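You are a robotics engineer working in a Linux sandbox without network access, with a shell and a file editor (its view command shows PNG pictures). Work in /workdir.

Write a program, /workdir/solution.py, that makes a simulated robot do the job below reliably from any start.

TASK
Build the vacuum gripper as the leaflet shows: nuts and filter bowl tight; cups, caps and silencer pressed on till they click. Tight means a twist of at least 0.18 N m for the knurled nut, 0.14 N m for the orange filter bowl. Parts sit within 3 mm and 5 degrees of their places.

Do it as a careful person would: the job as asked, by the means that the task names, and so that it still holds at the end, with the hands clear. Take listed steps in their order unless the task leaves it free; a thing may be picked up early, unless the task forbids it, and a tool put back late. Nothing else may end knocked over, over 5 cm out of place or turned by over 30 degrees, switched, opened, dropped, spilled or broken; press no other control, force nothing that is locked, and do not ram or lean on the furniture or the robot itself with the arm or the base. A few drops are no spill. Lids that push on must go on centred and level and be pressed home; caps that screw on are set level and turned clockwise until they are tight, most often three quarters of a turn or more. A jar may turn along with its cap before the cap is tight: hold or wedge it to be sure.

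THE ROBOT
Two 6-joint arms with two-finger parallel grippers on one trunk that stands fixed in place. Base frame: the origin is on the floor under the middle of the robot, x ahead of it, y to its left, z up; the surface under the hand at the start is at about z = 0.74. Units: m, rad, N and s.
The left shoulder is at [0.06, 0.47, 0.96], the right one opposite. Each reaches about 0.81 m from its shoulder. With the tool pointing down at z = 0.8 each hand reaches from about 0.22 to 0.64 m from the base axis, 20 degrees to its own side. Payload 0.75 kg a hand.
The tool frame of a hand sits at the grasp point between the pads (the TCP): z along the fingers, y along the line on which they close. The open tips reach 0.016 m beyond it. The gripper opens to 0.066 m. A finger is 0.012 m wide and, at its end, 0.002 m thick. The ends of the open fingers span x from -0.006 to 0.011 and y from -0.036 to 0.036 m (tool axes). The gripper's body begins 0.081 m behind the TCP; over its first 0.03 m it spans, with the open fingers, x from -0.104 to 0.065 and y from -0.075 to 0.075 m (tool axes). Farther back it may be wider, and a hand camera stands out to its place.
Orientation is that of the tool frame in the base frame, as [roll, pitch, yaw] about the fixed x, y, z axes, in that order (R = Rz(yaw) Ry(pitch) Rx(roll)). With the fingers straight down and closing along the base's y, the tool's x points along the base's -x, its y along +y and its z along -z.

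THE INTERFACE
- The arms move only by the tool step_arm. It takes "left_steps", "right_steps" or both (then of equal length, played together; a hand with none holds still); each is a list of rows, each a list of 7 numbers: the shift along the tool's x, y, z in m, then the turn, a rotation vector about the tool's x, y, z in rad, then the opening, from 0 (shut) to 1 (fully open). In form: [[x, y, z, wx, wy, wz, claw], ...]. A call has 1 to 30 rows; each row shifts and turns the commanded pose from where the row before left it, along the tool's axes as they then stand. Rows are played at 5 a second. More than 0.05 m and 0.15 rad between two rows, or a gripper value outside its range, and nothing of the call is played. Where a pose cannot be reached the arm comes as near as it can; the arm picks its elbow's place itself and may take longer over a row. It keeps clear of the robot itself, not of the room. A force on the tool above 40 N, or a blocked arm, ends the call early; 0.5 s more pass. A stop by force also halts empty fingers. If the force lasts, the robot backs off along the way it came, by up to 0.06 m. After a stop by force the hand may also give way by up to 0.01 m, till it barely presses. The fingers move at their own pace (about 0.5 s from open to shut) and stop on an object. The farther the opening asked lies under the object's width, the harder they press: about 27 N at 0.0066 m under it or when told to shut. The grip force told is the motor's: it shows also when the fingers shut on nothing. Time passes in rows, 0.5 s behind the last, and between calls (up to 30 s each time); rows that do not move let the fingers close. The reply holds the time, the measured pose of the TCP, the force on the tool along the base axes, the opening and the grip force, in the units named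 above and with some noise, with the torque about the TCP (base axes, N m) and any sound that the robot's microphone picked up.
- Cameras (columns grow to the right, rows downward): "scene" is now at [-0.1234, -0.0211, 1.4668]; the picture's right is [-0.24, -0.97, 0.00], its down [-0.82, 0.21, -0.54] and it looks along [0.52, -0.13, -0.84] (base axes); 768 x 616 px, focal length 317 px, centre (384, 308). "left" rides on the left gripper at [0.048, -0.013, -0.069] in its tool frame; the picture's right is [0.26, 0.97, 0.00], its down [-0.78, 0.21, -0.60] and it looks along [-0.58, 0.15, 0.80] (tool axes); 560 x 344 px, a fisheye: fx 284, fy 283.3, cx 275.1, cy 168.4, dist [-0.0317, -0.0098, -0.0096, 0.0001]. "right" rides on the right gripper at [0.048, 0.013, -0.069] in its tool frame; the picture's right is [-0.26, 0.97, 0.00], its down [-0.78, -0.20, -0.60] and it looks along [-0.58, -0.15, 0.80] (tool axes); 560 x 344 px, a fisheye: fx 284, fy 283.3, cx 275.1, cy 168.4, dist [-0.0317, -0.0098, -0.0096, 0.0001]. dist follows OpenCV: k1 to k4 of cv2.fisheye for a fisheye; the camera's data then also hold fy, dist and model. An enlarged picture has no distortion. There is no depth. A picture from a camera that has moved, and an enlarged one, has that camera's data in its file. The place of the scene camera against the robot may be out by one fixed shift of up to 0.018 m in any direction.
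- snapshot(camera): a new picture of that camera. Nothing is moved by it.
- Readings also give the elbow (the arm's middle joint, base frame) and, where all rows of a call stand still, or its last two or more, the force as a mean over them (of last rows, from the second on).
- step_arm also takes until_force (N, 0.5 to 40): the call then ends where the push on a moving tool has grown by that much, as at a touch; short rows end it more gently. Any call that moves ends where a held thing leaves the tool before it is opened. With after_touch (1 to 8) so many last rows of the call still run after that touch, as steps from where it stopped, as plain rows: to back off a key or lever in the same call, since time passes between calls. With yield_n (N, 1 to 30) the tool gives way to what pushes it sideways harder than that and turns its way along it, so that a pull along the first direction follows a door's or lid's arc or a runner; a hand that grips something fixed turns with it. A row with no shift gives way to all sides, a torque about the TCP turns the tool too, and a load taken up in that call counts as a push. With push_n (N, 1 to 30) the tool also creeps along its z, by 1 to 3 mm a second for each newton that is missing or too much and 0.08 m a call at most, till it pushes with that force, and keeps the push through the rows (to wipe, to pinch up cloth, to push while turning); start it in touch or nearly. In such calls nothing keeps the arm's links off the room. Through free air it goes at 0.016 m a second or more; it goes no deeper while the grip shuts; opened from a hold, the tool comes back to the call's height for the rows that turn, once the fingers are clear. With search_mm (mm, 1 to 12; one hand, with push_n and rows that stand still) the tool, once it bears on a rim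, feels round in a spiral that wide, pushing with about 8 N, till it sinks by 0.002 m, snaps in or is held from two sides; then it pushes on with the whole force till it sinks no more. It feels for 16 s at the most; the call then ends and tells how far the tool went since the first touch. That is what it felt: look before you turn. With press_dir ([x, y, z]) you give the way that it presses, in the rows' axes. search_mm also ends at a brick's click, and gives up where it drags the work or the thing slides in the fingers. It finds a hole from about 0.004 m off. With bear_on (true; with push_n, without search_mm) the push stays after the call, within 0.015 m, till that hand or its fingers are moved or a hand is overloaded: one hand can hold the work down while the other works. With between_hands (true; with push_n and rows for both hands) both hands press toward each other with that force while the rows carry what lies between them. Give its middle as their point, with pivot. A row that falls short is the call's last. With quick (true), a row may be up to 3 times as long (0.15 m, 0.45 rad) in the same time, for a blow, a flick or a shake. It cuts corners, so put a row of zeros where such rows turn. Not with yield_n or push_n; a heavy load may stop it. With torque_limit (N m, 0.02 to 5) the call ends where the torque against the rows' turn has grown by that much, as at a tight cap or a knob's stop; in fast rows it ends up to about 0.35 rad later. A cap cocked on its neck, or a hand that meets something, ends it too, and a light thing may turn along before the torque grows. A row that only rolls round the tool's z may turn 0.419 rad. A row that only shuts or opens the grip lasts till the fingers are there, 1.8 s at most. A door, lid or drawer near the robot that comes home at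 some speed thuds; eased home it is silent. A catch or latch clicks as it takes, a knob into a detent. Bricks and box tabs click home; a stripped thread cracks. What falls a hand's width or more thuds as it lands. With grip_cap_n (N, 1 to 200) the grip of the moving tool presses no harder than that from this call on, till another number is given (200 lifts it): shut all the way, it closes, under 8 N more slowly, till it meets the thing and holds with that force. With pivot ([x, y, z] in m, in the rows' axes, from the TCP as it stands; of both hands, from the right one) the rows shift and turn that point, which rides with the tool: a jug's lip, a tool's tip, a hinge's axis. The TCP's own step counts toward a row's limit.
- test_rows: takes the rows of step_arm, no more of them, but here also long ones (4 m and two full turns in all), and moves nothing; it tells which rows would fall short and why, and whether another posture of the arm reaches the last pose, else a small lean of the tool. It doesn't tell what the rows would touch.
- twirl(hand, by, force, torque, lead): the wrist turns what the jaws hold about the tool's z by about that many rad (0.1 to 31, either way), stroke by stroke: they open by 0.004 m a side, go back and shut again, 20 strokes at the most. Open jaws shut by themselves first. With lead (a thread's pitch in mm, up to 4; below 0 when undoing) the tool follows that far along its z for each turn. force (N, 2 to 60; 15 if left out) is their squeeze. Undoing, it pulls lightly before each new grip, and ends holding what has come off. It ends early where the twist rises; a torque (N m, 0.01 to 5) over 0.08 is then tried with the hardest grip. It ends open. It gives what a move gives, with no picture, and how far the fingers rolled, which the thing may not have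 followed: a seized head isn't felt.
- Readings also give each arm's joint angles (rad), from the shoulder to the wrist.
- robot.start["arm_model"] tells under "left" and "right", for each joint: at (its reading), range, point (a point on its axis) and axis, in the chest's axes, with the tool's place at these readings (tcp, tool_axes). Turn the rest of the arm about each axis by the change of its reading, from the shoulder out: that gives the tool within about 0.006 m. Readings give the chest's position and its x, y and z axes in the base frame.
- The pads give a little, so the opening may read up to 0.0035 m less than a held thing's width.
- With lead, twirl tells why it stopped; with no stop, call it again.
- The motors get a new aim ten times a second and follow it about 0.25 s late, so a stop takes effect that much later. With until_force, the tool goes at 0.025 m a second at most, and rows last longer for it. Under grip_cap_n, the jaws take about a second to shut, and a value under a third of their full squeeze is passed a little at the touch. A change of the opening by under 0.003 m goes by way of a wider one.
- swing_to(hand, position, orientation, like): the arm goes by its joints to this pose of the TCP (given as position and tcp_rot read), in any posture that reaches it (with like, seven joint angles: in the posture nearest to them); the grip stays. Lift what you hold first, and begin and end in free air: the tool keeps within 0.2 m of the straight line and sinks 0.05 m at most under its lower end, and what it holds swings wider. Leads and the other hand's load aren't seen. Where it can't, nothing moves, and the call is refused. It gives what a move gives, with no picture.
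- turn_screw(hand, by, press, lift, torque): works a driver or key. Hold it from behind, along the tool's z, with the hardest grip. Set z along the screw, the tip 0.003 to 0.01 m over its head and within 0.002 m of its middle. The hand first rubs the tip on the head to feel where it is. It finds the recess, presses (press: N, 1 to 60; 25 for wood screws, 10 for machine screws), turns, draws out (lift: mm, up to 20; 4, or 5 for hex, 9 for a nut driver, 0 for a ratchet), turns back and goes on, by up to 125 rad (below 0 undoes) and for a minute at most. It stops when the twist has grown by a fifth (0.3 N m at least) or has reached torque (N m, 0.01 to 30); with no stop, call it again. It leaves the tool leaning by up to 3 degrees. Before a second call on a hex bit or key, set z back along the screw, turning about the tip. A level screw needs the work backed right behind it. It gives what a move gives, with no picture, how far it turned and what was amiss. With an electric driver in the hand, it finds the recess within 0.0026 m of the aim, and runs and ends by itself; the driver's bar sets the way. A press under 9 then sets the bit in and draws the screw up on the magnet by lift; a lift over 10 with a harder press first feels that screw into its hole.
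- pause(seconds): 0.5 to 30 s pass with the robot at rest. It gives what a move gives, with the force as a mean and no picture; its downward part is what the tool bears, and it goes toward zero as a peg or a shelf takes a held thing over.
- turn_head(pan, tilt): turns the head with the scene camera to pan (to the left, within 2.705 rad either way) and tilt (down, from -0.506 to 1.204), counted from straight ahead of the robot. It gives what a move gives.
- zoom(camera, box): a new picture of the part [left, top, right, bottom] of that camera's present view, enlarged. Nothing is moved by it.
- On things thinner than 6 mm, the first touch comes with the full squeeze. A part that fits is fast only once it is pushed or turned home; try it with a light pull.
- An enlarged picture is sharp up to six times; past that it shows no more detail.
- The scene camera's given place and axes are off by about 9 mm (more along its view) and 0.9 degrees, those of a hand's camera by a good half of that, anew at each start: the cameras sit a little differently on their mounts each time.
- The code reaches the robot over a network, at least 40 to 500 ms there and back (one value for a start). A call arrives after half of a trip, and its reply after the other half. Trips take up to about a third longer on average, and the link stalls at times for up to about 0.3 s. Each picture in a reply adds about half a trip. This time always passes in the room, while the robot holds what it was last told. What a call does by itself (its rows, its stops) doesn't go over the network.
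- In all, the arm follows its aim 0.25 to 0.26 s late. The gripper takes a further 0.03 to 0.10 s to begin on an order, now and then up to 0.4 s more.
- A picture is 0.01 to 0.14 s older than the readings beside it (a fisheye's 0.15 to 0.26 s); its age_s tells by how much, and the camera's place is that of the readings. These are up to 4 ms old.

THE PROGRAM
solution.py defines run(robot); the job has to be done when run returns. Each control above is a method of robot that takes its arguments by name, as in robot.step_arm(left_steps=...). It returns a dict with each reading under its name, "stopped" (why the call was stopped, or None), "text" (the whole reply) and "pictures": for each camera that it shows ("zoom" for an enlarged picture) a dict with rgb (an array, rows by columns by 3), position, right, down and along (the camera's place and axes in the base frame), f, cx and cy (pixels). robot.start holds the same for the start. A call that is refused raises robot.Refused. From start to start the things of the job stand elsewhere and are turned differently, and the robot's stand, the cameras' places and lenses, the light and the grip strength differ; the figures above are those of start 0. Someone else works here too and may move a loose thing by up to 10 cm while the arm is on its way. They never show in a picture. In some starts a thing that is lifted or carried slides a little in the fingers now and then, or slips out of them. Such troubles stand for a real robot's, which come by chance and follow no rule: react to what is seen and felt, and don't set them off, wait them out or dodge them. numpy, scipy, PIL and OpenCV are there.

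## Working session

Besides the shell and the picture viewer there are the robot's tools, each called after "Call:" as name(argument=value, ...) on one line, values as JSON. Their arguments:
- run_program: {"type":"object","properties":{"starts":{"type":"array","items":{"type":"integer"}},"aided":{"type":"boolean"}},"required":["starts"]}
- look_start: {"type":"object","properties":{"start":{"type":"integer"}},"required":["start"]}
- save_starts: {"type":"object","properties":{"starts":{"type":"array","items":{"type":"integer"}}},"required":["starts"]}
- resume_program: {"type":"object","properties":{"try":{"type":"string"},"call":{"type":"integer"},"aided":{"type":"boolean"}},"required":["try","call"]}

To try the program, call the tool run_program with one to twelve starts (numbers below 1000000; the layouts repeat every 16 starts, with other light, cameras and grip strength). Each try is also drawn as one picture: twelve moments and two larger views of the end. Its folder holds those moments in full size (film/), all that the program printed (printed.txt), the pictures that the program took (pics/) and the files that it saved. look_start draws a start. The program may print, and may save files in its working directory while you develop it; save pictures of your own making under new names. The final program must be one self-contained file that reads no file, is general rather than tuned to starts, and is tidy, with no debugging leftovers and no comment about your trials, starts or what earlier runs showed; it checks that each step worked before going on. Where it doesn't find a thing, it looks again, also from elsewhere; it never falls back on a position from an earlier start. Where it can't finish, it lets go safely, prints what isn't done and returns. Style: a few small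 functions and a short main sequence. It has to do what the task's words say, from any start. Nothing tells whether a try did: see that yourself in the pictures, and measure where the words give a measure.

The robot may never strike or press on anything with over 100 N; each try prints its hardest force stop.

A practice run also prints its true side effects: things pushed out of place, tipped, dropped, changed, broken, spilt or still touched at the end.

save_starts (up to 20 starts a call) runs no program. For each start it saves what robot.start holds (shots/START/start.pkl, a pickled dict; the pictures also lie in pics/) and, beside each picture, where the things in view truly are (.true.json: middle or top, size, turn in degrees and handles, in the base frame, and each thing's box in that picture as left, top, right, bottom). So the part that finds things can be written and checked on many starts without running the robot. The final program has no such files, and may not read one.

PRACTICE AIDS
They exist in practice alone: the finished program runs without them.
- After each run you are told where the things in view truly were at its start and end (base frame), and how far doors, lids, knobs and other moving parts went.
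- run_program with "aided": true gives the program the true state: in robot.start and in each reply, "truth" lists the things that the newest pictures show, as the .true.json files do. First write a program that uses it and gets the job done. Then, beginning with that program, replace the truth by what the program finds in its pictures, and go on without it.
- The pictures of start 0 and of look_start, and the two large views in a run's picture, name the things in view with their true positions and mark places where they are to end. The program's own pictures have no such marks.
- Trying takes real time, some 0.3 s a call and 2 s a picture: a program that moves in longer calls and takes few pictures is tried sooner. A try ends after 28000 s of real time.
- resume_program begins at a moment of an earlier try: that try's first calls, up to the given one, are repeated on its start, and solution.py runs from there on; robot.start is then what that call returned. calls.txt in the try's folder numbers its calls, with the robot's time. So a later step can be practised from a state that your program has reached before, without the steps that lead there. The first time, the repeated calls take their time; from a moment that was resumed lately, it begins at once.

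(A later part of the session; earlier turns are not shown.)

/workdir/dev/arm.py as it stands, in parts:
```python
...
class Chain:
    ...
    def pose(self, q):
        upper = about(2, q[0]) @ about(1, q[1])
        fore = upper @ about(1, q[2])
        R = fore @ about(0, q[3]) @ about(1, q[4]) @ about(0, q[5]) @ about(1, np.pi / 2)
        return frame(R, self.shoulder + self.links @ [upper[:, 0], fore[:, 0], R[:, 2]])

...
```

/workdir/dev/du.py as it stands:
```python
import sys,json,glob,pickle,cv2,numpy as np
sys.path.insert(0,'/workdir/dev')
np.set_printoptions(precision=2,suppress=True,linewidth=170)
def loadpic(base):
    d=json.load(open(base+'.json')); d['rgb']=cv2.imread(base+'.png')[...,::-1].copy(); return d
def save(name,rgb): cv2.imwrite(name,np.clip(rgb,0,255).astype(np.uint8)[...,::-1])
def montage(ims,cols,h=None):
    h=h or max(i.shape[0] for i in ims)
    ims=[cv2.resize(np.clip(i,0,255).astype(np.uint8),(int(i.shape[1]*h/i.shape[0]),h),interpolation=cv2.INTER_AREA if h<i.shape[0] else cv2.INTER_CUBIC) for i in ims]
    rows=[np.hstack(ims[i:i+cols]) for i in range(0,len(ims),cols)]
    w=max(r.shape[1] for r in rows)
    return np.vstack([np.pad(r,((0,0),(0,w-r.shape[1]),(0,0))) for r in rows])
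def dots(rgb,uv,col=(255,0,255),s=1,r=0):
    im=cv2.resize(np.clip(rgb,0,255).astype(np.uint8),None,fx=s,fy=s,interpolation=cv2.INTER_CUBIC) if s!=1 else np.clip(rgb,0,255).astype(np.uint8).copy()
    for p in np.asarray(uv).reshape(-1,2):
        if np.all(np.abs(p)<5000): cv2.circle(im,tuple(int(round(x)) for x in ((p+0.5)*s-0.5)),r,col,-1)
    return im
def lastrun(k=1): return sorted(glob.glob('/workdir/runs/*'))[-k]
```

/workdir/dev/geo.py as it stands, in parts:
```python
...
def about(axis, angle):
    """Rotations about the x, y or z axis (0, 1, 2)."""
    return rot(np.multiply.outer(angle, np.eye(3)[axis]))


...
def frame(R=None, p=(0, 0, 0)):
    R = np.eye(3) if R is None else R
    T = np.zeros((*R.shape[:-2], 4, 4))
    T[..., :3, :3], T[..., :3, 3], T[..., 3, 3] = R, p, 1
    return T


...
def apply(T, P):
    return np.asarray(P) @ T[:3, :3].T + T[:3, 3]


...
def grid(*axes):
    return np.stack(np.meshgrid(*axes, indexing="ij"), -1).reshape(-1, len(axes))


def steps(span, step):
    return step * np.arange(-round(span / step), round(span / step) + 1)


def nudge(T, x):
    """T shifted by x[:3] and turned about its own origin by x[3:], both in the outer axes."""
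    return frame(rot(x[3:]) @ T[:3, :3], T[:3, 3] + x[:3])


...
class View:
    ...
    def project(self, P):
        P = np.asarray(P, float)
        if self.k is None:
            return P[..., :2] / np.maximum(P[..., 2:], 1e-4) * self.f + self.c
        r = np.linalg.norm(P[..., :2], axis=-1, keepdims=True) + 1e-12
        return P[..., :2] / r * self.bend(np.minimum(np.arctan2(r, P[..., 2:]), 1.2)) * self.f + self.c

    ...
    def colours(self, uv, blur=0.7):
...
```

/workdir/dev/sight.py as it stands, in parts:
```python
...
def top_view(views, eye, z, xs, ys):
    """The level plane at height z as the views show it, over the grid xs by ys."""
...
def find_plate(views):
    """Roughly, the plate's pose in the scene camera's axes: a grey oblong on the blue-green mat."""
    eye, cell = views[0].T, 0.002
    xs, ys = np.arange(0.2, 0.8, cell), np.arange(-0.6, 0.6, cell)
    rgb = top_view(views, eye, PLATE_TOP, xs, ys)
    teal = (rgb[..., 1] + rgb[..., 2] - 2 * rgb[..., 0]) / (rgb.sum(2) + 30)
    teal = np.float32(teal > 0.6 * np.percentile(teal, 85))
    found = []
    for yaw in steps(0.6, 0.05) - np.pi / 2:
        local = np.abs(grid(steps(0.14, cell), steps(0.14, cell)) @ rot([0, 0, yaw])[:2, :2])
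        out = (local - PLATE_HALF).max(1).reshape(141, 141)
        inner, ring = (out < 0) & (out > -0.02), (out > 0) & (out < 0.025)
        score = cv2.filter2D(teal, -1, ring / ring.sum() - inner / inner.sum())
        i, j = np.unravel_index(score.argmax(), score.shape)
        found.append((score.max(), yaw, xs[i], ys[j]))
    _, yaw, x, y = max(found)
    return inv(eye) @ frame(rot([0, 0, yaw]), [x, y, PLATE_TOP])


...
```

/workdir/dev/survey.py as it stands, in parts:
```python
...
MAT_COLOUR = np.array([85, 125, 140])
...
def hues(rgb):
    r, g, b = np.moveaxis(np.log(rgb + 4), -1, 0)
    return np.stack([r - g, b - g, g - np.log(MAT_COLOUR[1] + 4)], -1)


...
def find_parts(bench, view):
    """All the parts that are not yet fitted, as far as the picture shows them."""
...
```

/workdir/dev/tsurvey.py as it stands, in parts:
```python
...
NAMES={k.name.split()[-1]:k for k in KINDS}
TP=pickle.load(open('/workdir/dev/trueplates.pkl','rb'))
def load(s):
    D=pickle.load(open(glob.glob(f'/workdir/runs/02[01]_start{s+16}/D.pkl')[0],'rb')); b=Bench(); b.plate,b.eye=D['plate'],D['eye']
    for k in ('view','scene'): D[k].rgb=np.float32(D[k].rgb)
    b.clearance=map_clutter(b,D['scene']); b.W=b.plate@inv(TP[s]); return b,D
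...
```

View /tmp/a.png

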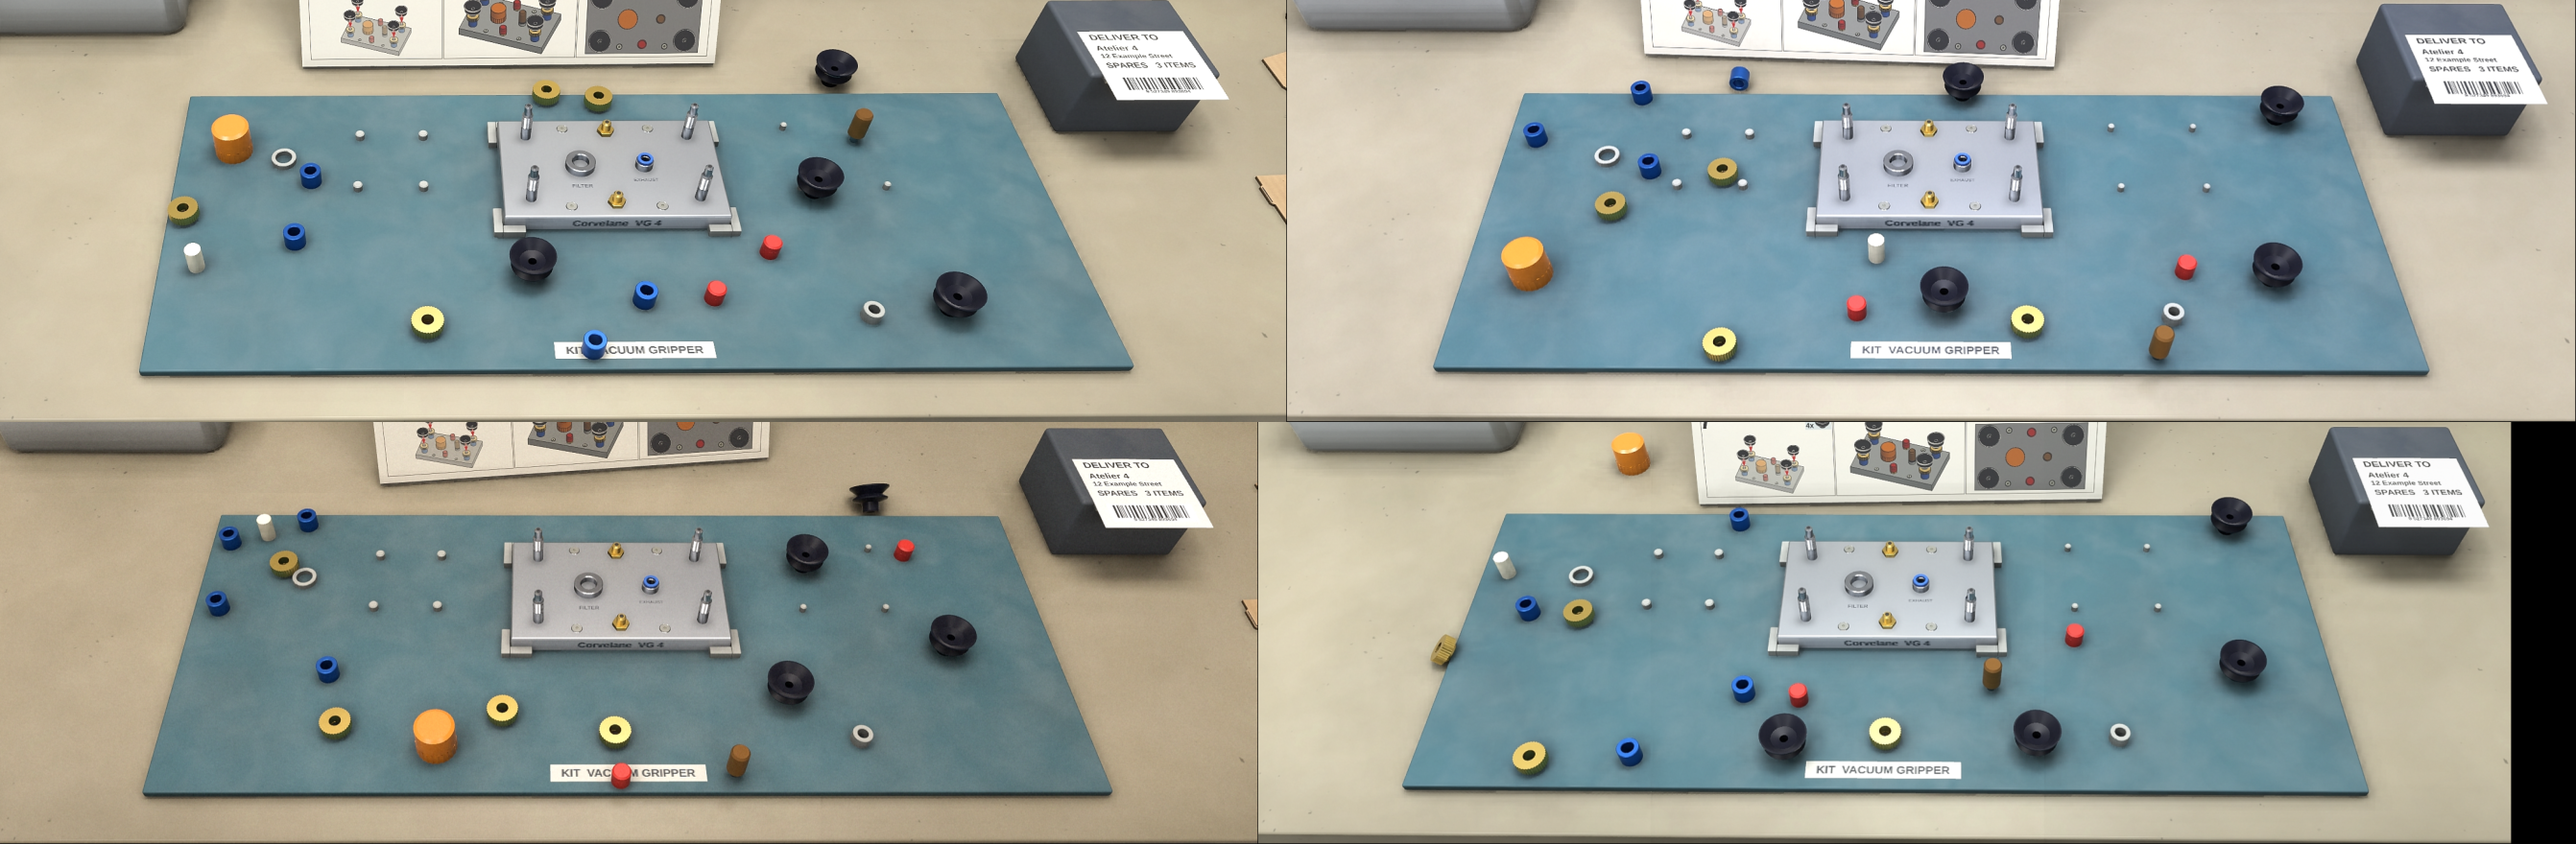

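```bash
cd /workdir && python3 - <<'EOF'
import sys; sys.path.insert(0,'/workdir/dev')
from tsurvey import *
ims=[]
for s in (8,):
    b,D=load(s); v=D['scene']; ims.append(v.rgb)
    xs, ys = np.arange(0.2, 0.8, .002), np.arange(-0.6, 0.6, .002)
    rgb = top_view([v], v.T, PLATE_TOP, xs, ys)
    teal = (rgb[..., 1] + rgb[..., 2] - 2 * rgb[..., 0]) / (rgb.sum(2) + 30)
    print(np.percentile(teal,[50,70,85,95]))
    ims.append(rgb[::-1,::-1]); ims.append(np.dstack([(teal > 0.6 * np.percentile(teal, 85))*255]*3)[::-1,::-1])
save('/tmp/a.png',montage(ims,3,400))
EOF
```

```text
[-0.05  0.01  0.15  0.17]
```

View /tmp/a.png

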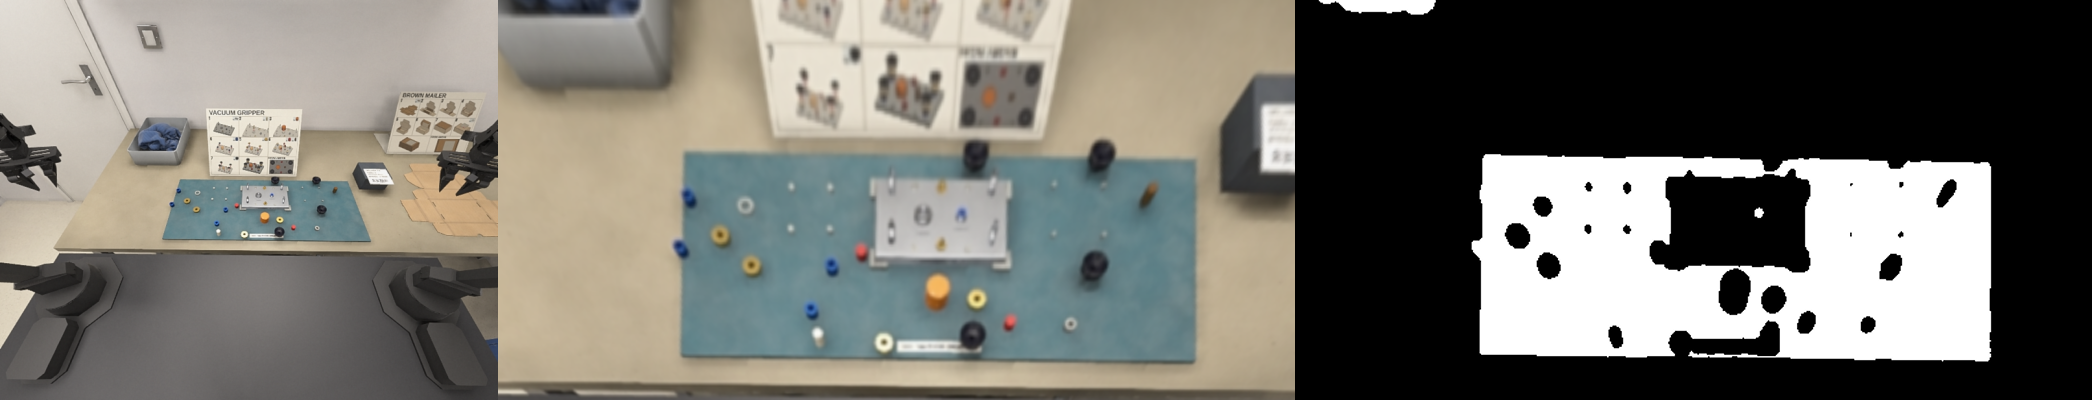

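```bash
cd /workdir && sed -i 's|score = cv2.filter2D(teal, -1, ring / ring.sum() - inner / inner.sum())|score = cv2.filter2D(teal, -1, ring / ring.sum() - inner / inner.sum(), borderType=cv2.BORDER_CONSTANT)|' dev/sight.py && ls runs | tr '\n' ' ' && grep -E "stroke|arc|#|TROUBLE" runs/019_start12/log.txt | cut -c1-230 | head -70
```

```text
002_start0 003_start0 004_start0 005_start13 006_start13 007_start13 008_start13 009_start0 009_start1 009_start10 009_start12 009_start2 009_start6 010_start12 010_start6 011_start12 012_start12 013_start12 014_start12 015_start10 015_start12 015_start6 015_start9 016_start12 016_start4 017_start12 018_start12 018_start4 019_start12 019_start13 019_start4 020_start16 020_start17 020_start18 020_start19 020_start20 020_start21 020_start22 020_start23 021_start24 021_start25 021_start26 021_start27 021_start28 021_start29 021_start30 021_start31    # 1 swing_to {}  | 
TROUBLE the filter cartridge sits badly in the hand Traceback (most recent call last):
  arc right 18 lean 0.3 q [ 0.68 -0.37  0.65  0.36  1.18 -1.24] [ 0.86 -0.34  0.58 -0.25  1.24  1.36]
  stroke 0 ([-27.7, 3.8, 4.5], 172.0, 0) w 31.8 miss [-0.43 -0.26  0.67] -0.4 open [ 0.55 -0.65  2.49] 0.0 back [ 0.39  0.65 -0.11] F [-7.  -5.8  5. ] [-12.2 -14.6   3.3] T -0.09 0.07
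  stroke 1 ([-27.7, 3.8, 3.5], 45.0, 0) w 32.5 miss [ 0.17 -1.01  0.09] -0.3 open [ 0.06 -1.03  1.96] -0.2 back [-1.35  0.31 -0.31] F [5.8 2.9 5.2] [-12.8 -14.6   4.6] T 0.07 0.06
  stroke 2 ([-27.7, 4.8, 3.5], -82.0, 0) w 32.9 miss [-0.6  -0.9  -0.91] -0.8 open [0.53 0.18 1.67] -0.1 back [0.48 0.35 0.34] F [4.8 4.3 4.9] [-10.2 -13.3   3.6] T 0.1 0.08
  stroke 3 ([-27.7, 3.8, 2.5], 148.0, 0) w 32.5 miss [ 0.85 -1.09  0.39] -0.0 open [ 0.54 -0.91  0.47] -0.0 back [-0.42  0.45 -0.55] F [-1.6 -2.6  3.7] [-10.2 -11.4   2.1] T 0.04 0.02
  stroke 4 ([-27.7, 3.8, 2.5], 22.0, 0) w 31.8 miss [ 0.89 -1.28 -1.31] -0.7 open [ 1.34 -0.48  1.68] -0.4 back [ 0.51 -0.25 -0.34] F [-1.7 -2.   4.2] [-11.5 -14.2   6.4] T -0.02 0.1
  stroke 5 ([-27.7, 3.8, 1.5], -105.0, 0) w 32.5 miss [ 0.49 -0.9  -0.  ] -0.7 open [ 0.44 -0.31  1.27] -0.3 back [-0.29  0.82  1.03] F [6.7 5.1 4.4] [-10.9 -13.4   3.9] T 0.14 0.07
  stroke 6 ([-28.7, 3.8, 0.5], 127.0, 0) w 32.9 miss [ 0.58 -1.48 -0.31] -0.4 open [ 0.06 -1.14  0.86] -0.1 back [ 0.78 -0.02 -0.88] F [-1.5 -0.9  4.8] [-12.4 -14.4   3.1] T 0.02 0.08
  stroke 7 ([-27.7, 3.8, 0.5], -1.0, 0) w 32.5 miss [ 0.89 -0.92 -1.81] -0.7 open [ 1.63 -0.22  2.07] -0.1 back [-0.24 -0.06 -0.76] F [-0.5 -0.8  4.4] [-13.1 -14.6   5.4] T 0.11 0.1
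  stroke 8 ([-28.7, 3.8, 0.5], -60.0, 0) w 29.7 miss [-10.42   3.65  -0.9 ] -0.0 open [ 2.1  -2.82  2.26] -0.5 back [-0.13 -0.28  0.76] F [7.3 4.9 4.9] [ -5.2 -10.    0.1] T 0.09 0.25
  stroke 9 ([-28.7, 3.8, 0.5], -60.0, 0) w 32.2 miss [ 0.47 -1.25  1.67] -4.3 open [ 0.68 -1.79  1.99] -0.3 back [-0.19 -0.38 -0.02] F [-16.6 -12.7   2.1] [-10.9 -15.1   1.7] T -0.24 0.87
  stroke 10 ([-28.7, 3.8, 0.5], -60.0, 0) w 32.2 miss [ 0.4  -1.17  0.29] -4.6 open [ 1.13 -0.52  1.46] -0.1 back [-0.1  -0.28 -1.35] F [-13.9 -11.    1.9] [ -9.6 -13.9   1.7] T -0.27 0.88
  arc right 24 lean 0.0 q [ 0.68 -0.65  1.16  0.06  1.06 -0.48] [ 0.68 -0.67  1.19  0.05  1.05  2.53]
  stroke 0 ([74.9, -35.2, 24.0], 57.0, 0) w 25.2 miss [-0.4   0.38  1.51] -0.5 open [-0.14  0.61  1.42] -0.1 back [-0.13  0.43 -0.49] F [-5.3 -3.8  4.8] [ 7.4  5.8 -0.9] T 0.03 0.04
  stroke 1 ([74.9, -35.2, 23.0], -116.0, 0) w 25.2 miss [-0.41  0.41  0.23] -0.5 open [-0.29 -1.52  0.81] 0.1 back [-1.48  0.27  0.04] F [-2.9 -2.1  0.7] [3.7 2.7 2.3] T 0.04 0.06
  stroke 2 ([74.9, -35.2, 23.0], 70.0, 0) w 25.5 miss [-1.06  0.88  1.04] -0.5 open [-0.82  0.6   0.93] -0.1 back [ 0.07 -0.08 -0.41] F [ 2.   2.4 -0.1] [ 3.9  2.1 -0.6] T 0.04 0.09
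  stroke 3 ([74.9, -35.2, 22.0], -102.0, 0) w 25.9 miss [-0.72  0.7   0.43] -0.2 open [-0.21  0.81  0.84] -0.2 back [0.7  0.87 0.35] F [3.2 2.1 0.2] [5.4 3.3 0.5] T 0.05 0.01
  stroke 4 ([74.9, -35.2, 21.0], 87.0, 0) w 25.2 miss [-0.26 -0.22  0.92] -0.6 open [-0.08 -0.1   1.04] -0.5 back [0.99 0.27 0.33] F [-8.3 -7.8  0.2] [ 5.9  4.5 -0.5] T -0.05 0.05
  stroke 5 ([74.9, -35.2, 21.0], -86.0, 0) w 25.2 miss [-0.84  0.18  0.14] -1.0 open [-0.76  0.19  0.14] -0.5 back [-0.77  0.4   1.05] F [-0.9 -1.2 -0.5] [2.6 1.9 0.6] T 0.01 0.08
  stroke 6 ([74.9, -35.2, 20.0], 101.0, 0) w 25.5 miss [-0.8   0.58  1.83] -0.6 open [-0.72  0.49  1.73] -0.2 back [0.62 0.86 0.27] F [-1.2 -1.1  0.1] [ 4.2  1.6 -0.4] T 0.02 0.09
  stroke 7 ([74.9, -35.2, 19.0], -71.0, 0) w 25.9 miss [-0.96  0.16 -0.08] -0.5 open [-0.48  0.48  0.33] -0.2 back [0.02 0.82 0.04] F [-1.7 -2.2 -0.7] [9.6 8.2 0.6] T 0.0 0.08
  stroke 8 ([74.9, -35.2, 18.0], 118.0, 0) w 25.2 miss [-0.93 -0.16 -0.38] -0.5 open [-0.37  0.26  0.22] -0.2 back [-1.14 -0.35 -0.77] F [-5.1 -4.8  0.6] [ 6.1  4.3 -0.3] T -0.01 0.05
  stroke 9 ([74.9, -35.2, 18.0], -56.0, 0) w 25.2 miss [-0.86  1.27 -0.86] -0.7 open [-0.76  1.17 -0.66] -0.2 back [0.78 0.64 0.57] F [ 1.8  2.4 -0.7] [7.6 6.  2.5] T 0.0 0.15
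  stroke 10 ([74.9, -35.2, 17.0], 132.0, 0) w 25.9 miss [-0.81 -0.58  1.51] -0.6 open [0.35 0.56 2.83] -0.4 back [0.09 2.09 1.09] F [7.4 6.  0.6] [ 2.5  3.1 -0.9] T -0.04 -0.01
  stroke 11 ([74.9, -35.2, 16.0], -40.0, 0) w 25.9 miss [-0.98 -1.27  0.74] -0.5 open [ 0.48 -0.02  2.24] -0.5 back [-1.03 -0.04 -1.05] F [-5.3 -4.3 -0.8] [7.2 5.5 0.5] T -0.06 -0.02
  stroke 12 ([74.9, -34.2, 16.0], -146.0, 0) w 25.2 miss [-0.88 -0.16  0.09] -2.5 open [-0.17 -0.75  0.04] -0.7 back [0.47 0.61 0.35] F [ 4.   2.4 -0.1] [ 3.3  1.5 -0.7] T 0.05 0.33
   # 301 step_arm {} stopped in row 24 (right hand): the held thing left the tool; the commanded pose is now the measured one | 
TROUBLE the arm was held up                          ~~~~~^^^^^
   # 331 step_arm {}  | heard: snap
```

```bash
cd /workdir && (python3 dev/tsurvey.py 0 1 2 3 4 5 6 7 > /tmp/s1.txt 2>&1 & python3 dev/tsurvey.py 9 10 11 12 13 14 15 > /tmp/s2.txt 2>&1; wait); cat /tmp/s1.txt /tmp/s2.txt | grep -v "left  filter cart.*none" | cut -c1-150
```

```text
    TAKEN filter bowl (0.46, 0.58) tilt 85 err [-1. -1.  4.] tilt 0 [-0.35  0.05]
    TAKEN nut (0.41, 0.93) tilt 0 err [ 6. -3. -8.] tilt 0 [-0.05  0.12]
    left  nut (0.49, 0.35) tilt 180 none [-0.35  0.07]
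    TAKEN silencer (0.28, 0.77) tilt 180 ? [0.24 0.06]
    left  silencer (0.52, 0.3) tilt 89 ? [-0.34  0.01]
    TAKEN cup (0.54, 0.78) tilt 0 err [-9. -2. -0.] tilt 0 [0.24 0.14]
    TAKEN cup (0.53, 0.73) tilt 0 err [-8.  1. -1.] tilt 0 [ 0.19 -0.02]
    TAKEN cup (0.49, 0.71) tilt 0 err [-10.   4.  -0.] tilt 0 [ 0.27 -0.15]
0 6s 17 min merit {'idge': 1.33, 'bowl': 1.05, 'acer': 1.3, 'nut': 1.23, 'cap': 1.45, 'ncer': 1.06, 'cup': 1.2}
    TAKEN filter bowl (0.47, 0.56) tilt 85 err [-5. -2.  3.] tilt 0 [-0.35 -0.1 ]
    left  nut (0.49, 0.44) tilt 89 none [ 0.19 -0.18]
    left  nut (0.43, 0.34) tilt 89 none [-0.35 -0.1 ]
    TAKEN silencer (0.44, 0.96) tilt 0 ? [ 0.18 -0.19]
    left  silencer (0.51, 0.25) tilt 91 ? [-0.32 -0.13]
1 6s 15 min merit {'idge': 1.32, 'bowl': 1.03, 'acer': 1.31, 'nut': 1.28, 'cap': 1.43, 'ncer': 1.4, 'cup': 1.24}
    left  filter bowl (0.43, 0.3) tilt 89 err [-13.  -3.   2.] tilt 0 [-0.19 -0.19]
    TAKEN nut (0.39, 0.48) tilt 36 err [-4.  2. -2.] tilt 43 [-0.19  0.12]
    left  nut (0.46, 0.39) tilt 93 none [ 0.2  -0.17]
    left  nut (0.37, 0.39) tilt 30 none [-0.18 -0.16]
    TAKEN silencer (0.44, 0.93) tilt 0 ? [ 0.18 -0.19]
    left  silencer (0.47, 0.24) tilt 93 ? [-0.18 -0.21]
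2 8s 15 min merit {'idge': 1.33, 'bowl': 0.0, 'acer': 1.2, 'nut': 0.87, 'cap': 1.39, 'ncer': 1.37, 'cup': 1.14}
    TAKEN spacer (0.51, 0.82) tilt 0 err [-12.  -3.   0.] tilt 0 [0.09 0.11]
    TAKEN spacer (0.46, 0.86) tilt 0 err [-7.  5. -0.] tilt 0 [-0.08 -0.15]
    left  nut (0.39, 0.41) tilt 31 none [-0.31 -0.12]
    left  nut (0.37, 0.39) tilt 90 none [0.32 0.03]
    TAKEN cap (0.55, 0.89) tilt 0 err [-20.  -1.   0.] tilt 0 [0.34 0.01]
    TAKEN cap (0.54, 0.86) tilt 0 err [-10.  -3.   0.] tilt 0 [0.02 0.11]
    TAKEN silencer (0.37, 0.85) tilt 0 ? [0.31 0.02]
    left  silencer (0.49, 0.25) tilt 93 ? [-0.3  -0.17]
    TAKEN cup (0.51, 0.69) tilt 0 err [-19.   0.  -0.] tilt 0 [ 0.31 -0.03]
    TAKEN cup (0.47, 0.7) tilt 0 err [-12.   3.  -0.] tilt 0 [ 0.08 -0.11]
    TAKEN cup (0.45, 0.72) tilt 0 err [-14.   5.  -0.] tilt 0 [ 0.15 -0.17]
    TAKEN cup (0.44, 0.68) tilt 0 err [-17.   0.  -0.] tilt 0 [ 0.24 -0.02]
3 9s 17 min merit {'idge': 1.25, 'bowl': 1.21, 'acer': 1.31, 'nut': 1.22, 'cap': 1.4, 'ncer': 1.22, 'cup': 1.12}
    TAKEN filter cartridge (0.21, 0.81) tilt 91 none [-0.04 -0.19]
    TAKEN filter bowl (0.42, 0.38) tilt 0 err [-10.   1.   1.] tilt 0 [-0.07 -0.17]
    left  nut (0.35, 0.47) tilt 31 none [-0.06 -0.14]
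    left  nut (0.38, 0.33) tilt 90 none [0.32 0.07]
    TAKEN silencer (0.35, 0.89) tilt 0 ? [0.31 0.04]
    left  silencer (0.47, 0.31) tilt 90 ? [-0.09 -0.16]
    TAKEN cup (0.53, 0.72) tilt 0 err [ 7. -4. -8.] tilt 0 [0.26 0.12]
4 6s 17 min merit {'idge': 1.02, 'bowl': 0.8, 'acer': 1.29, 'nut': 1.13, 'cap': 1.4, 'ncer': 1.24, 'cup': 1.19}
    TAKEN filter cartridge (0.27, 0.81) tilt 89 none [-0.07 -0.19]
    TAKEN filter bowl (0.44, 0.62) tilt 180 err [-14.  -0.   1.] tilt 0 [-0.28 -0.09]
    TAKEN spacer (0.5, 0.84) tilt 0 err [-12.   0.   0.] tilt 0 [-0.4   0.02]
    TAKEN spacer (0.48, 0.85) tilt 0 err [-11.   0.   0.] tilt 0 [-0.13 -0.03]
    TAKEN spacer (0.47, 0.82) tilt 0 err [-12.   0.   0.] tilt 0 [-0.38 -0.1 ]
    TAKEN spacer (0.55, 0.65) tilt 91 err [-13.   2.   1.] tilt 0 [-0.28  0.13]
    TAKEN nut (0.43, 0.91) tilt 0 err [-12.   1.   0.] tilt 0 [-0.23  0.09]
    TAKEN nut (0.4, 0.94) tilt 0 err [-12.   0.   0.] tilt 0 [-0.25 -0.01]
    TAKEN nut (0.42, 0.91) tilt 0 err [-4.  0. -8.] tilt 0 [-0.06  0.12]
    TAKEN nut (0.42, 0.4) tilt 30 none [-0.28 -0.07]
    left  nut (0.37, 0.38) tilt 90 none [0.07 0.13]
    left  nut (0.14, 0.52) tilt 33 err [-8.  0.  3.] tilt 0 [-0.22 -0.19]
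    TAKEN cap (0.54, 0.96) tilt 0 err [-11.  -0.   0.] tilt 0 [ 0.02 -0.13]
    TAKEN cap (0.54, 0.89) tilt 0 err [-10.   0.   0.] tilt 0 [ 0.26 -0.07]
    TAKEN silencer (0.36, 0.92) tilt 0 ? [0.07 0.09]
    left  silencer (0.49, 0.26) tilt 93 ? [-0.26 -0.08]
    TAKEN cup (0.54, 0.76) tilt 0 err [-10.   0.  -1.] tilt 0 [0.19 0.04]
    TAKEN cup (0.46, 0.8) tilt 0 err [-11.  -0.  -1.] tilt 0 [-0.07 -0.14]
    TAKEN cup (0.5, 0.76) tilt 0 err [-10.   1.  -0.] tilt 0 [0.29 0.21]
    TAKEN cup (0.53, 0.71) tilt 0 err [-10.  -0.  -0.] tilt 0 [ 0.35 -0.05]
5 10s 17 min merit {'idge': 1.09, 'bowl': 1.06, 'acer': 1.2, 'nut': 0.82, 'cap': 1.43, 'ncer': 1.28, 'cup': 1.23}
    TAKEN filter cartridge (0.21, 0.86) tilt 90 none [ 0.03 -0.19]
    left  filter bowl (0.42, 0.36) tilt 0 err [-8. -1.  1.] tilt 0 [-0.16 -0.17]
    TAKEN nut (0.3, 0.79) tilt 180 err [ 0.  0. -0.] tilt 0 [-0.01 -0.15]
    left  nut (0.37, 0.44) tilt 31 none [-0.17 -0.15]
    left  nut (0.5, 0.29) tilt 32 none [ 0.09 -0.18]
    TAKEN silencer (0.44, 0.96) tilt 0 ? [ 0.09 -0.19]
    left  silencer (0.48, 0.3) tilt 90 ? [-0.18 -0.17]
    TAKEN cup (0.48, 0.57) tilt 53 err [-2.  0.  1.] tilt 54 [0.27 0.12]
6 8s 16 min merit {'idge': 1.07, 'bowl': 0.0, 'acer': 1.31, 'nut': 1.09, 'cap': 1.44, 'ncer': 1.4, 'cup': 1.05}
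    TAKEN filter bowl (0.44, 0.57) tilt 85 err [-5. -3.  4.] tilt 0 [-0.31  0.1 ]
    TAKEN nut (0.44, 0.91) tilt 0 err [ 5. -1. -8.] tilt 0 [-0.04  0.12]
    left  nut (0.51, 0.34) tilt 92 none [-0.32  0.12]
    left  nut (0.46, 0.35) tilt 90 none [ 0.32 -0.12]
    TAKEN silencer (0.38, 0.93) tilt 0 ? [ 0.32 -0.13]
    left  silencer (0.51, 0.26) tilt 90 ? [-0.32  0.07]
7 10s 17 min merit {'idge': 1.3, 'bowl': 1.01, 'acer': 1.3, 'nut': 1.24, 'cap': 1.29, 'ncer': 1.31, 'cup': 1.18}
    TAKEN filter bowl (0.43, 0.45) tilt 86 err [-7. -0.  3.] tilt 0 [-0.33 -0.12]
    left  nut (0.39, 0.38) tilt 30 none [-0.33 -0.12]
    left  nut (0.4, 0.34) tilt 90 none [0.31 0.02]
    TAKEN silencer (0.37, 0.9) tilt 0 ? [ 0.3 -0. ]
    left  silencer (0.49, 0.31) tilt 89 ? [-0.3  -0.13]
9 9s 16 min merit {'idge': 1.42, 'bowl': 0.88, 'acer': 1.31, 'nut': 1.28, 'cap': 1.43, 'ncer': 1.27, 'cup': 1.18}
    left  filter bowl (0.33, 0.35) tilt 88 err [-12.   0.   1.] tilt 90 [-0.41 -0.02]
    left  nut (0.4, 0.34) tilt 90 none [0.13 0.01]
    left  nut (0.13, 0.45) tilt 33 err [ 1. -2.  3.] tilt 0 [ 0.01 -0.14]
    TAKEN silencer (0.34, 0.93) tilt 0 ? [ 0.13 -0.01]
10 8s 15 min merit {'idge': 1.4, 'bowl': 0.0, 'acer': 1.29, 'nut': 1.28, 'cap': 1.45, 'ncer': 1.27, 'cup': 1.22}
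    TAKEN filter bowl (0.44, 0.49) tilt 84 err [-8. -1.  4.] tilt 0 [-0.28 -0.02]
    TAKEN nut (0.46, 0.41) tilt 31 none [-0.28 -0.01]
    left  nut (0.23, 0.44) tilt 91 err [-8.  3.  7.] tilt 0 [ 0.08 -0.2 ]
    TAKEN silencer (0.35, 0.9) tilt 0 ? [0.25 0.03]
    left  silencer (0.51, 0.27) tilt 90 ? [-0.27 -0.06]
11 7s 16 min merit {'idge': 1.2, 'bowl': 0.93, 'acer': 1.27, 'nut': 0.87, 'cap': 1.41, 'ncer': 1.25, 'cup': 1.16}
    left  filter bowl (0.41, 0.37) tilt 0 err [-11.  -1.   1.] tilt 0 [-0.07 -0.14]
    TAKEN nut (0.43, 0.98) tilt 17 err [-8.  1.  1.] tilt 16 [-0.27  0.12]
    left  nut (0.39, 0.45) tilt 30 none [-0.07 -0.12]
    left  nut (0.45, 0.36) tilt 91 none [ 0.25 -0.12]
    TAKEN silencer (0.36, 0.96) tilt 0 ? [ 0.24 -0.13]
    left  silencer (0.48, 0.32) tilt 90 ? [-0.05 -0.14]
12 6s 16 min merit {'idge': 1.23, 'bowl': 0.0, 'acer': 1.3, 'nut': 1.25, 'cap': 1.3, 'ncer': 1.32, 'cup': 1.24}
    TAKEN filter bowl (0.44, 0.56) tilt 85 err [-9. -2.  4.] tilt 0 [-0.29  0.08]
    left  nut (0.5, 0.35) tilt 92 none [-0.29  0.08]
    left  nut (0.38, 0.35) tilt 90 none [0.13 0.04]
    TAKEN silencer (0.31, 0.93) tilt 0 ? [0.13 0.02]
    left  silencer (0.51, 0.32) tilt 87 ? [-0.27  0.05]
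    TAKEN cup (0.47, 0.75) tilt 0 err [ 5. -3. -9.] tilt 0 [0.23 0.12]
13 6s 17 min merit {'idge': 1.14, 'bowl': 0.99, 'acer': 1.3, 'nut': 1.26, 'cap': 1.43, 'ncer': 1.23, 'cup': 1.2}
    TAKEN filter cartridge (0.25, 0.86) tilt 90 none [-0.07 -0.19]
    TAKEN filter bowl (0.46, 0.54) tilt 86 err [-7. -2.  4.] tilt 0 [-0.39  0.07]
    TAKEN nut (0.5, 0.37) tilt 89 none [-0.39  0.07]
    left  nut (0.46, 0.32) tilt 90 none [ 0.3  -0.13]
    TAKEN silencer (0.41, 0.95) tilt 0 ? [ 0.29 -0.15]
    left  silencer (0.52, 0.25) tilt 91 ? [-0.36  0.05]
14 8s 16 min merit {'idge': 1.11, 'bowl': 1.0, 'acer': 1.24, 'nut': 0.87, 'cap': 1.39, 'ncer': 1.36, 'cup': 1.22}
    TAKEN filter cartridge (0.29, 0.81) tilt 90 none [ 0.07 -0.19]
    TAKEN filter bowl (0.45, 0.52) tilt 91 none [-0.3   0.18]
    TAKEN spacer (0.51, 0.83) tilt 0 err [-15.  -0.   0.] tilt 0 [-0.15  0.1 ]
    TAKEN spacer (0.45, 0.87) tilt 0 err [-15.  -2.  -0.] tilt 0 [-0.21 -0.18]
    TAKEN spacer (0.47, 0.85) tilt 0 err [-14.  -2.   0.] tilt 0 [-0.12 -0.11]
    TAKEN spacer (0.49, 0.82) tilt 0 err [-16.  -1.   0.] tilt 0 [-0.34 -0.02]
    TAKEN nut (0.41, 0.89) tilt 0 err [-16.  -1.  -0.] tilt 0 [-0.29 -0.03]
    TAKEN nut (0.37, 0.9) tilt 0 err [-16.  -3.  -0.] tilt 0 [-0.29 -0.18]
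    TAKEN nut (0.52, 0.48) tilt 0 err [-13.   2.  -5.] tilt 44 [-0.41 -0.06]
    TAKEN nut (0.44, 0.51) tilt 90 none [ 0.1  -0.09]
    left  nut (0.47, 0.36) tilt 89 none [-0.29  0.21]
    left  nut (0.11, 0.49) tilt 33 err [-10.  -2.   3.] tilt 0 [ 0.   -0.15]
    TAKEN cap (0.54, 0.92) tilt 0 err [-14.  -2.   0.] tilt 0 [-0.08 -0.12]
    TAKEN cap (0.55, 0.88) tilt 0 err [-12.  -2.   0.] tilt 0 [ 0.17 -0.05]
    TAKEN silencer (0.34, 0.96) tilt 0 ? [ 0.09 -0.1 ]
    left  silencer (0.52, 0.36) tilt 91 ? [-0.26  0.19]
    TAKEN cup (0.54, 0.76) tilt 0 err [-10.  -1.  -0.] tilt 0 [0.34 0.09]
    TAKEN cup (0.46, 0.76) tilt 0 err [-12.  -2.  -1.] tilt 0 [ 0.13 -0.16]
    TAKEN cup (0.45, 0.76) tilt 0 err [-14.  -2.  -1.] tilt 0 [-0.08 -0.17]
    TAKEN cup (0.52, 0.69) tilt 0 err [-11.  -2.  -0.] tilt 0 [ 0.31 -0.09]
15 8s 17 min merit {'idge': 1.1, 'bowl': 0.97, 'acer': 1.31, 'nut': 0.95, 'cap': 1.43, 'ncer': 1.3, 'cup': 1.22}
```

```bash
cd /workdir && cat > dev/align.py <<'EOF'
import sys; sys.path.insert(0,'/workdir/dev')
from tsurvey import *
from scipy.optimize import least_squares
out=dict(TP) if isinstance(TP,dict) else list(TP); F={}
for s in map(int,sys.argv[1:]):
    b,D=load(s); L=find_parts(b,D['view']); A=[];B=[]
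    for p in L:
        c=[t for t in D['truth'] if t['name'].split()[-1]==p.kind.name.split()[-1]]
        if not c or p.dbg[1]<0.68 or p.pose[2,2]<.99: continue
        t=min(c,key=lambda t:np.linalg.norm(apply(b.W,t['centre'])-p.middle))
        if np.linalg.norm(apply(b.W,t['centre'])-p.middle)<0.03: A.append(apply(inv(b.plate),p.middle)); B.append(t['centre'])
    A,B=np.array(A),np.array(B)
    f=lambda x:(apply(nudge(TP[s],[x[0],x[1],0,0,0,x[2]]),A)-B)[:,:2].ravel()
    r=least_squares(f,[0,0,0],loss='cauchy',f_scale=0.002); x=r.x; T=nudge(TP[s],[x[0],x[1],0,0,0,x[2]]); T[2,3]=PLATE_TOP; out[s]=T
    print(s,x*1000,T[:2,3]*1000,np.degrees(np.arctan2(T[1,0],T[0,0])).round(1),np.sort(np.hypot(*r.fun.reshape(-1,2).T)*1000).round(1),flush=True); F[s]=L
pickle.dump(out,open('/workdir/dev/trueplates.pkl','wb')); pickle.dump({s:[(p.kind.name,p.pose) for p in L] for s,L in F.items()},open('/tmp/found.pkl','wb'))
EOF
cp dev/trueplates.pkl dev/trueplates_old.pkl; python3 dev/align.py 0 1 2 3 4 5 6 7 9 10 11 12 13 14 15
```

```text
0 [ 3.94 -1.05 22.78] [ 534.78 -169.89] -90.0 [0.  0.1 0.1 0.1 0.2 0.2 0.2 0.2 0.2 0.2 0.2 0.3 0.3 0.4 8.4]
1 [ 2.44 -0.28  3.6 ] [534.9  -19.96] -90.0 [0.  0.  0.1 0.1 0.1 0.2 0.2 0.2 0.2 0.2 0.3 0.3 0.4]
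2 [ 2.68 -0.71 -8.41] [484.8  -69.96] -90.0 [0.1 0.1 0.1 0.1 0.1 0.1 0.1 0.1 0.2 0.3 0.3 0.6]
3 [ 9.27 -0.49 30.75] [484.95 -20.01] -90.0 [0.1 0.2 0.2 0.2 0.2 0.2 0.2 0.2 0.2 0.3 0.3 0.3 0.3 0.3 0.4 0.4]
4 [ 2.29 -0.32 -5.3 ] [ 484.9  -169.87] -90.0 [0.1 0.1 0.1 0.1 0.2 0.2 0.2 0.2 0.2 0.3 0.3 0.4 0.4 9.5]
5 [10.91 -0.55 -3.79] [ 484.82 -119.85] -90.0 [0.1 0.1 0.2 0.2 0.2 0.2 0.2 0.2 0.3 0.3 0.4 7.3]
6 [ 1.75 -0.27  1.32] [484.9  -69.95] -90.0 [0.  0.1 0.1 0.1 0.2 0.2 0.3 0.3 0.3 0.4 0.5]
7 [ 1.92 -0.04  6.55] [434.85 -20.01] -90.0 [0.1 0.1 0.1 0.2 0.2 0.2 0.2 0.2 0.2 0.2 0.3 0.4 6.8]
9 [ 2.87 -1.06 -0.29] [ 484.92 -169.96] -90.0 [0.  0.1 0.1 0.1 0.1 0.1 0.2 0.2 0.2 0.2 0.2 0.3 0.5]
10 [ 2.49  0.08 -9.34] [484.82 -69.99] -90.0 [0.  0.1 0.1 0.1 0.1 0.2 0.2 0.2 0.3 0.3 0.3 0.4 0.4]
11 [ 2.8  -0.78  1.68] [ 484.84 -119.93] -90.0 [0.1 0.1 0.1 0.1 0.2 0.2 0.2 0.2 0.2 0.2 0.2 0.2 0.4]
12 [  3.37  -0.15 -10.81] [484.86 -69.88] -90.1 [0.1 0.1 0.1 0.2 0.2 0.3 0.3 0.3 0.4 0.4 0.4 0.4 0.5 0.5]
13 [ 3.63 -0.17  0.22] [484.95 -19.87] -90.0 [0.1 0.1 0.1 0.1 0.1 0.1 0.2 0.2 0.2 0.2 0.2 0.2 0.3 0.3 9. ]
14 [ 3.07 -0.47  2.27] [484.89 -69.96] -90.1 [0.  0.1 0.1 0.1 0.1 0.1 0.2 0.2 0.2 0.2 0.3 0.3]
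15 [13.27  1.36 -8.13] [484.84  30.08] -90.0 [0.1 0.1 0.1 0.1 0.1 0.1 0.1 0.1 0.2 0.2 0.3 0.5]
```

```bash
cd /workdir && python3 - <<'EOF'
import sys; sys.path.insert(0,'/workdir/dev')
from tsurvey import *
TP[8]=frame(about(2,-np.pi/2),[0.485,-0.07,PLATE_TOP])
F=pickle.load(open('/tmp/found.pkl','rb')); H={k:[] for k in KINDS}; tab=[]; crops={k:[] for k in KINDS}
for s in F:
    b,D=load(s); v=D['view']; to_eye=inv(b.eye)@b.plate
    mat=np.median(v.colours(v.project(apply(to_eye, grid(steps(0.36, 0.02), -0.05 + steps(0.12, 0.02), [-0.018])))), axis=0)
    seen=hues(cv2.GaussianBlur(v.rgb,(0,0),1)*np.float32(MAT_COLOUR/mat))
    t=np.median(v.colours(v.project(apply(to_eye, grid([-0.43,0.43], -0.05 + steps(0.12, 0.02), [-0.026])))), axis=0); tab.append(hues(t*MAT_COLOUR/mat)); print(s,mat,tab[-1])
    parts=[(NAMES[t['name'].split()[-1]],t) for t in D['truth']]
    poses=[(k,b.W@frame(None,np.array(t['centre'])-k.solid.middle)) for k,t in parts if t['tilt']<3]+[(SILENCER,p) for n,p in F[s] if n=='silencer' and p[2,2]>.99]
    for k,T in poses:
        rims=np.vstack([about(2,TURNS)@[r,0,z] for r,z in k.solid.profile]); uv=v.project(apply(inv(b.eye)@T,rims))
        m=cv2.erode(cv2.fillConvexPoly(np.zeros(v.rgb.shape[:2],np.uint8),cv2.convexHull(np.int32(uv)),1),np.ones((7,7)))>0
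        H[k].append(seen[m]); u,w=uv.mean(0).astype(int)
        if k in (BOWL,CARTRIDGE,SILENCER): crops[k].append(cv2.getRectSubPix(v.rgb,(100,100),(float(u),float(w))))
for k in KINDS:
    print(k.name,k.colour.ravel()); A=np.vstack(H[k]); print('  all 3/15/50/85/97',*[np.percentile(A[:,i],[3,15,50,85,97]) for i in range(3)])
    M=np.array([np.median(h,axis=0) for h in H[k]]); print('  medians',M.min(0),M.max(0))
save('/tmp/a.png',montage(crops[BOWL][:14]+crops[CARTRIDGE][:14]+crops[SILENCER][:14],14,130))
import matplotlib
EOF
```

```text
0 [112.4  144.9  152.53] [-0.06 -0.09  0.29]
1 [115.69 153.26 170.33] [-0.05 -0.08  0.28]
2 [103.14 134.44 147.94] [-0.06 -0.09  0.29]
3 [102.26 126.88 133.24] [-0.07 -0.09  0.28]
4 [113.99 144.06 161.22] [-0.07 -0.09  0.29]
5 [101.22 140.06 160.23] [-0.06 -0.09  0.27]
6 [101.84 126.47 129.32] [-0.07 -0.08  0.29]
7 [111.66 148.05 162.14] [-0.06 -0.09  0.27]
9 [103.26 132.77 145.82] [-0.05 -0.1   0.29]
10 [117.63 154.26 162.49] [-0.07 -0.09  0.26]
11 [119.53 139.52 141.7 ] [-0.07 -0.09  0.28]
12 [115.71 145.52 156.1 ] [-0.08 -0.09  0.28]
13 [122.62 153.13 166.81] [-0.09 -0.08  0.28]
14 [114.7  150.44 166.69] [-0.06 -0.08  0.27]
15 [110.67 146.81 156.52] [-0.06 -0.08  0.27]
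filter cartridge [-0.12  0.12 -0.1   0.06  0.15  2.  ]
  all 3/15/50/85/97 [-0.17 -0.13 -0.11 -0.1  -0.09] [-0.07 -0.06 -0.04  0.03  0.06] [-0.11  0.01  0.2   0.55  0.64]
  medians [-0.14 -0.06  0.08] [-0.1   0.    0.45]
filter bowl [ 0.25  1.2  -3.   -0.45 -0.7   2.  ]
  all 3/15/50/85/97 [0.03 0.12 0.25 0.39 0.41] [-1.01 -0.93 -0.73 -0.52 -0.4 ] [-0.68 -0.54  0.22  0.33  0.35]
  medians [ 0.1 -0.8 -0.3] [ 0.37 -0.45  0.3 ]
spacer [-3.  -0.4  0.4  3.  -2.   2. ]
  all 3/15/50/85/97 [-1.37 -1.23 -0.87 -0.74 -0.63] [0.48 0.6  0.71 0.91 1.05] [-2.25 -1.75 -1.01 -0.21  0.03]
  medians [-0.99  0.58 -1.15] [-0.7   0.77 -0.44]
nut [-0.1   0.25 -1.5  -0.35 -0.7   2.  ]
  all 3/15/50/85/97 [-0.28 -0.16 -0.02  0.04  0.05] [-0.73 -0.57 -0.51 -0.35 -0.17] [-1.2  -0.57  0.14  0.5   0.59]
  medians [-0.2  -0.58  0.05] [ 0.04 -0.15  0.64]
cap [ 0.6  3.  -0.3  0.3 -2.   2. ]
  all 3/15/50/85/97 [0.61 0.75 0.93 1.08 1.13] [-0.1  -0.03 -0.01  0.01  0.04] [-1.49 -1.36 -0.6  -0.3  -0.23]
  medians [ 0.74 -0.09 -1.04] [ 1.08  0.02 -0.39]
silencer [ 0.15  0.55 -1.3  -0.45 -1.5  -0.1 ]
  all 3/15/50/85/97 [0.07 0.12 0.18 0.23 0.24] [-0.57 -0.54 -0.5  -0.46 -0.35] [-1.   -0.91 -0.77 -0.29 -0.22]
  medians [ 0.14 -0.54 -0.85] [ 0.23 -0.48 -0.6 ]
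cup [-0.3   0.3  -0.1   0.5  -4.   -0.75]
  all 3/15/50/85/97 [-0.18 -0.14 -0.12 -0.1  -0.08] [0.12 0.16 0.24 0.3  0.33] [-2.05 -1.43 -1.24 -0.9  -0.64]
  medians [-0.14  0.22 -1.32] [-0.1   0.27 -1.15]Traceback (most recent call last):
  File "<stdin>", line 21, in <module>
ModuleNotFoundError: No module named 'matplotlib'
```

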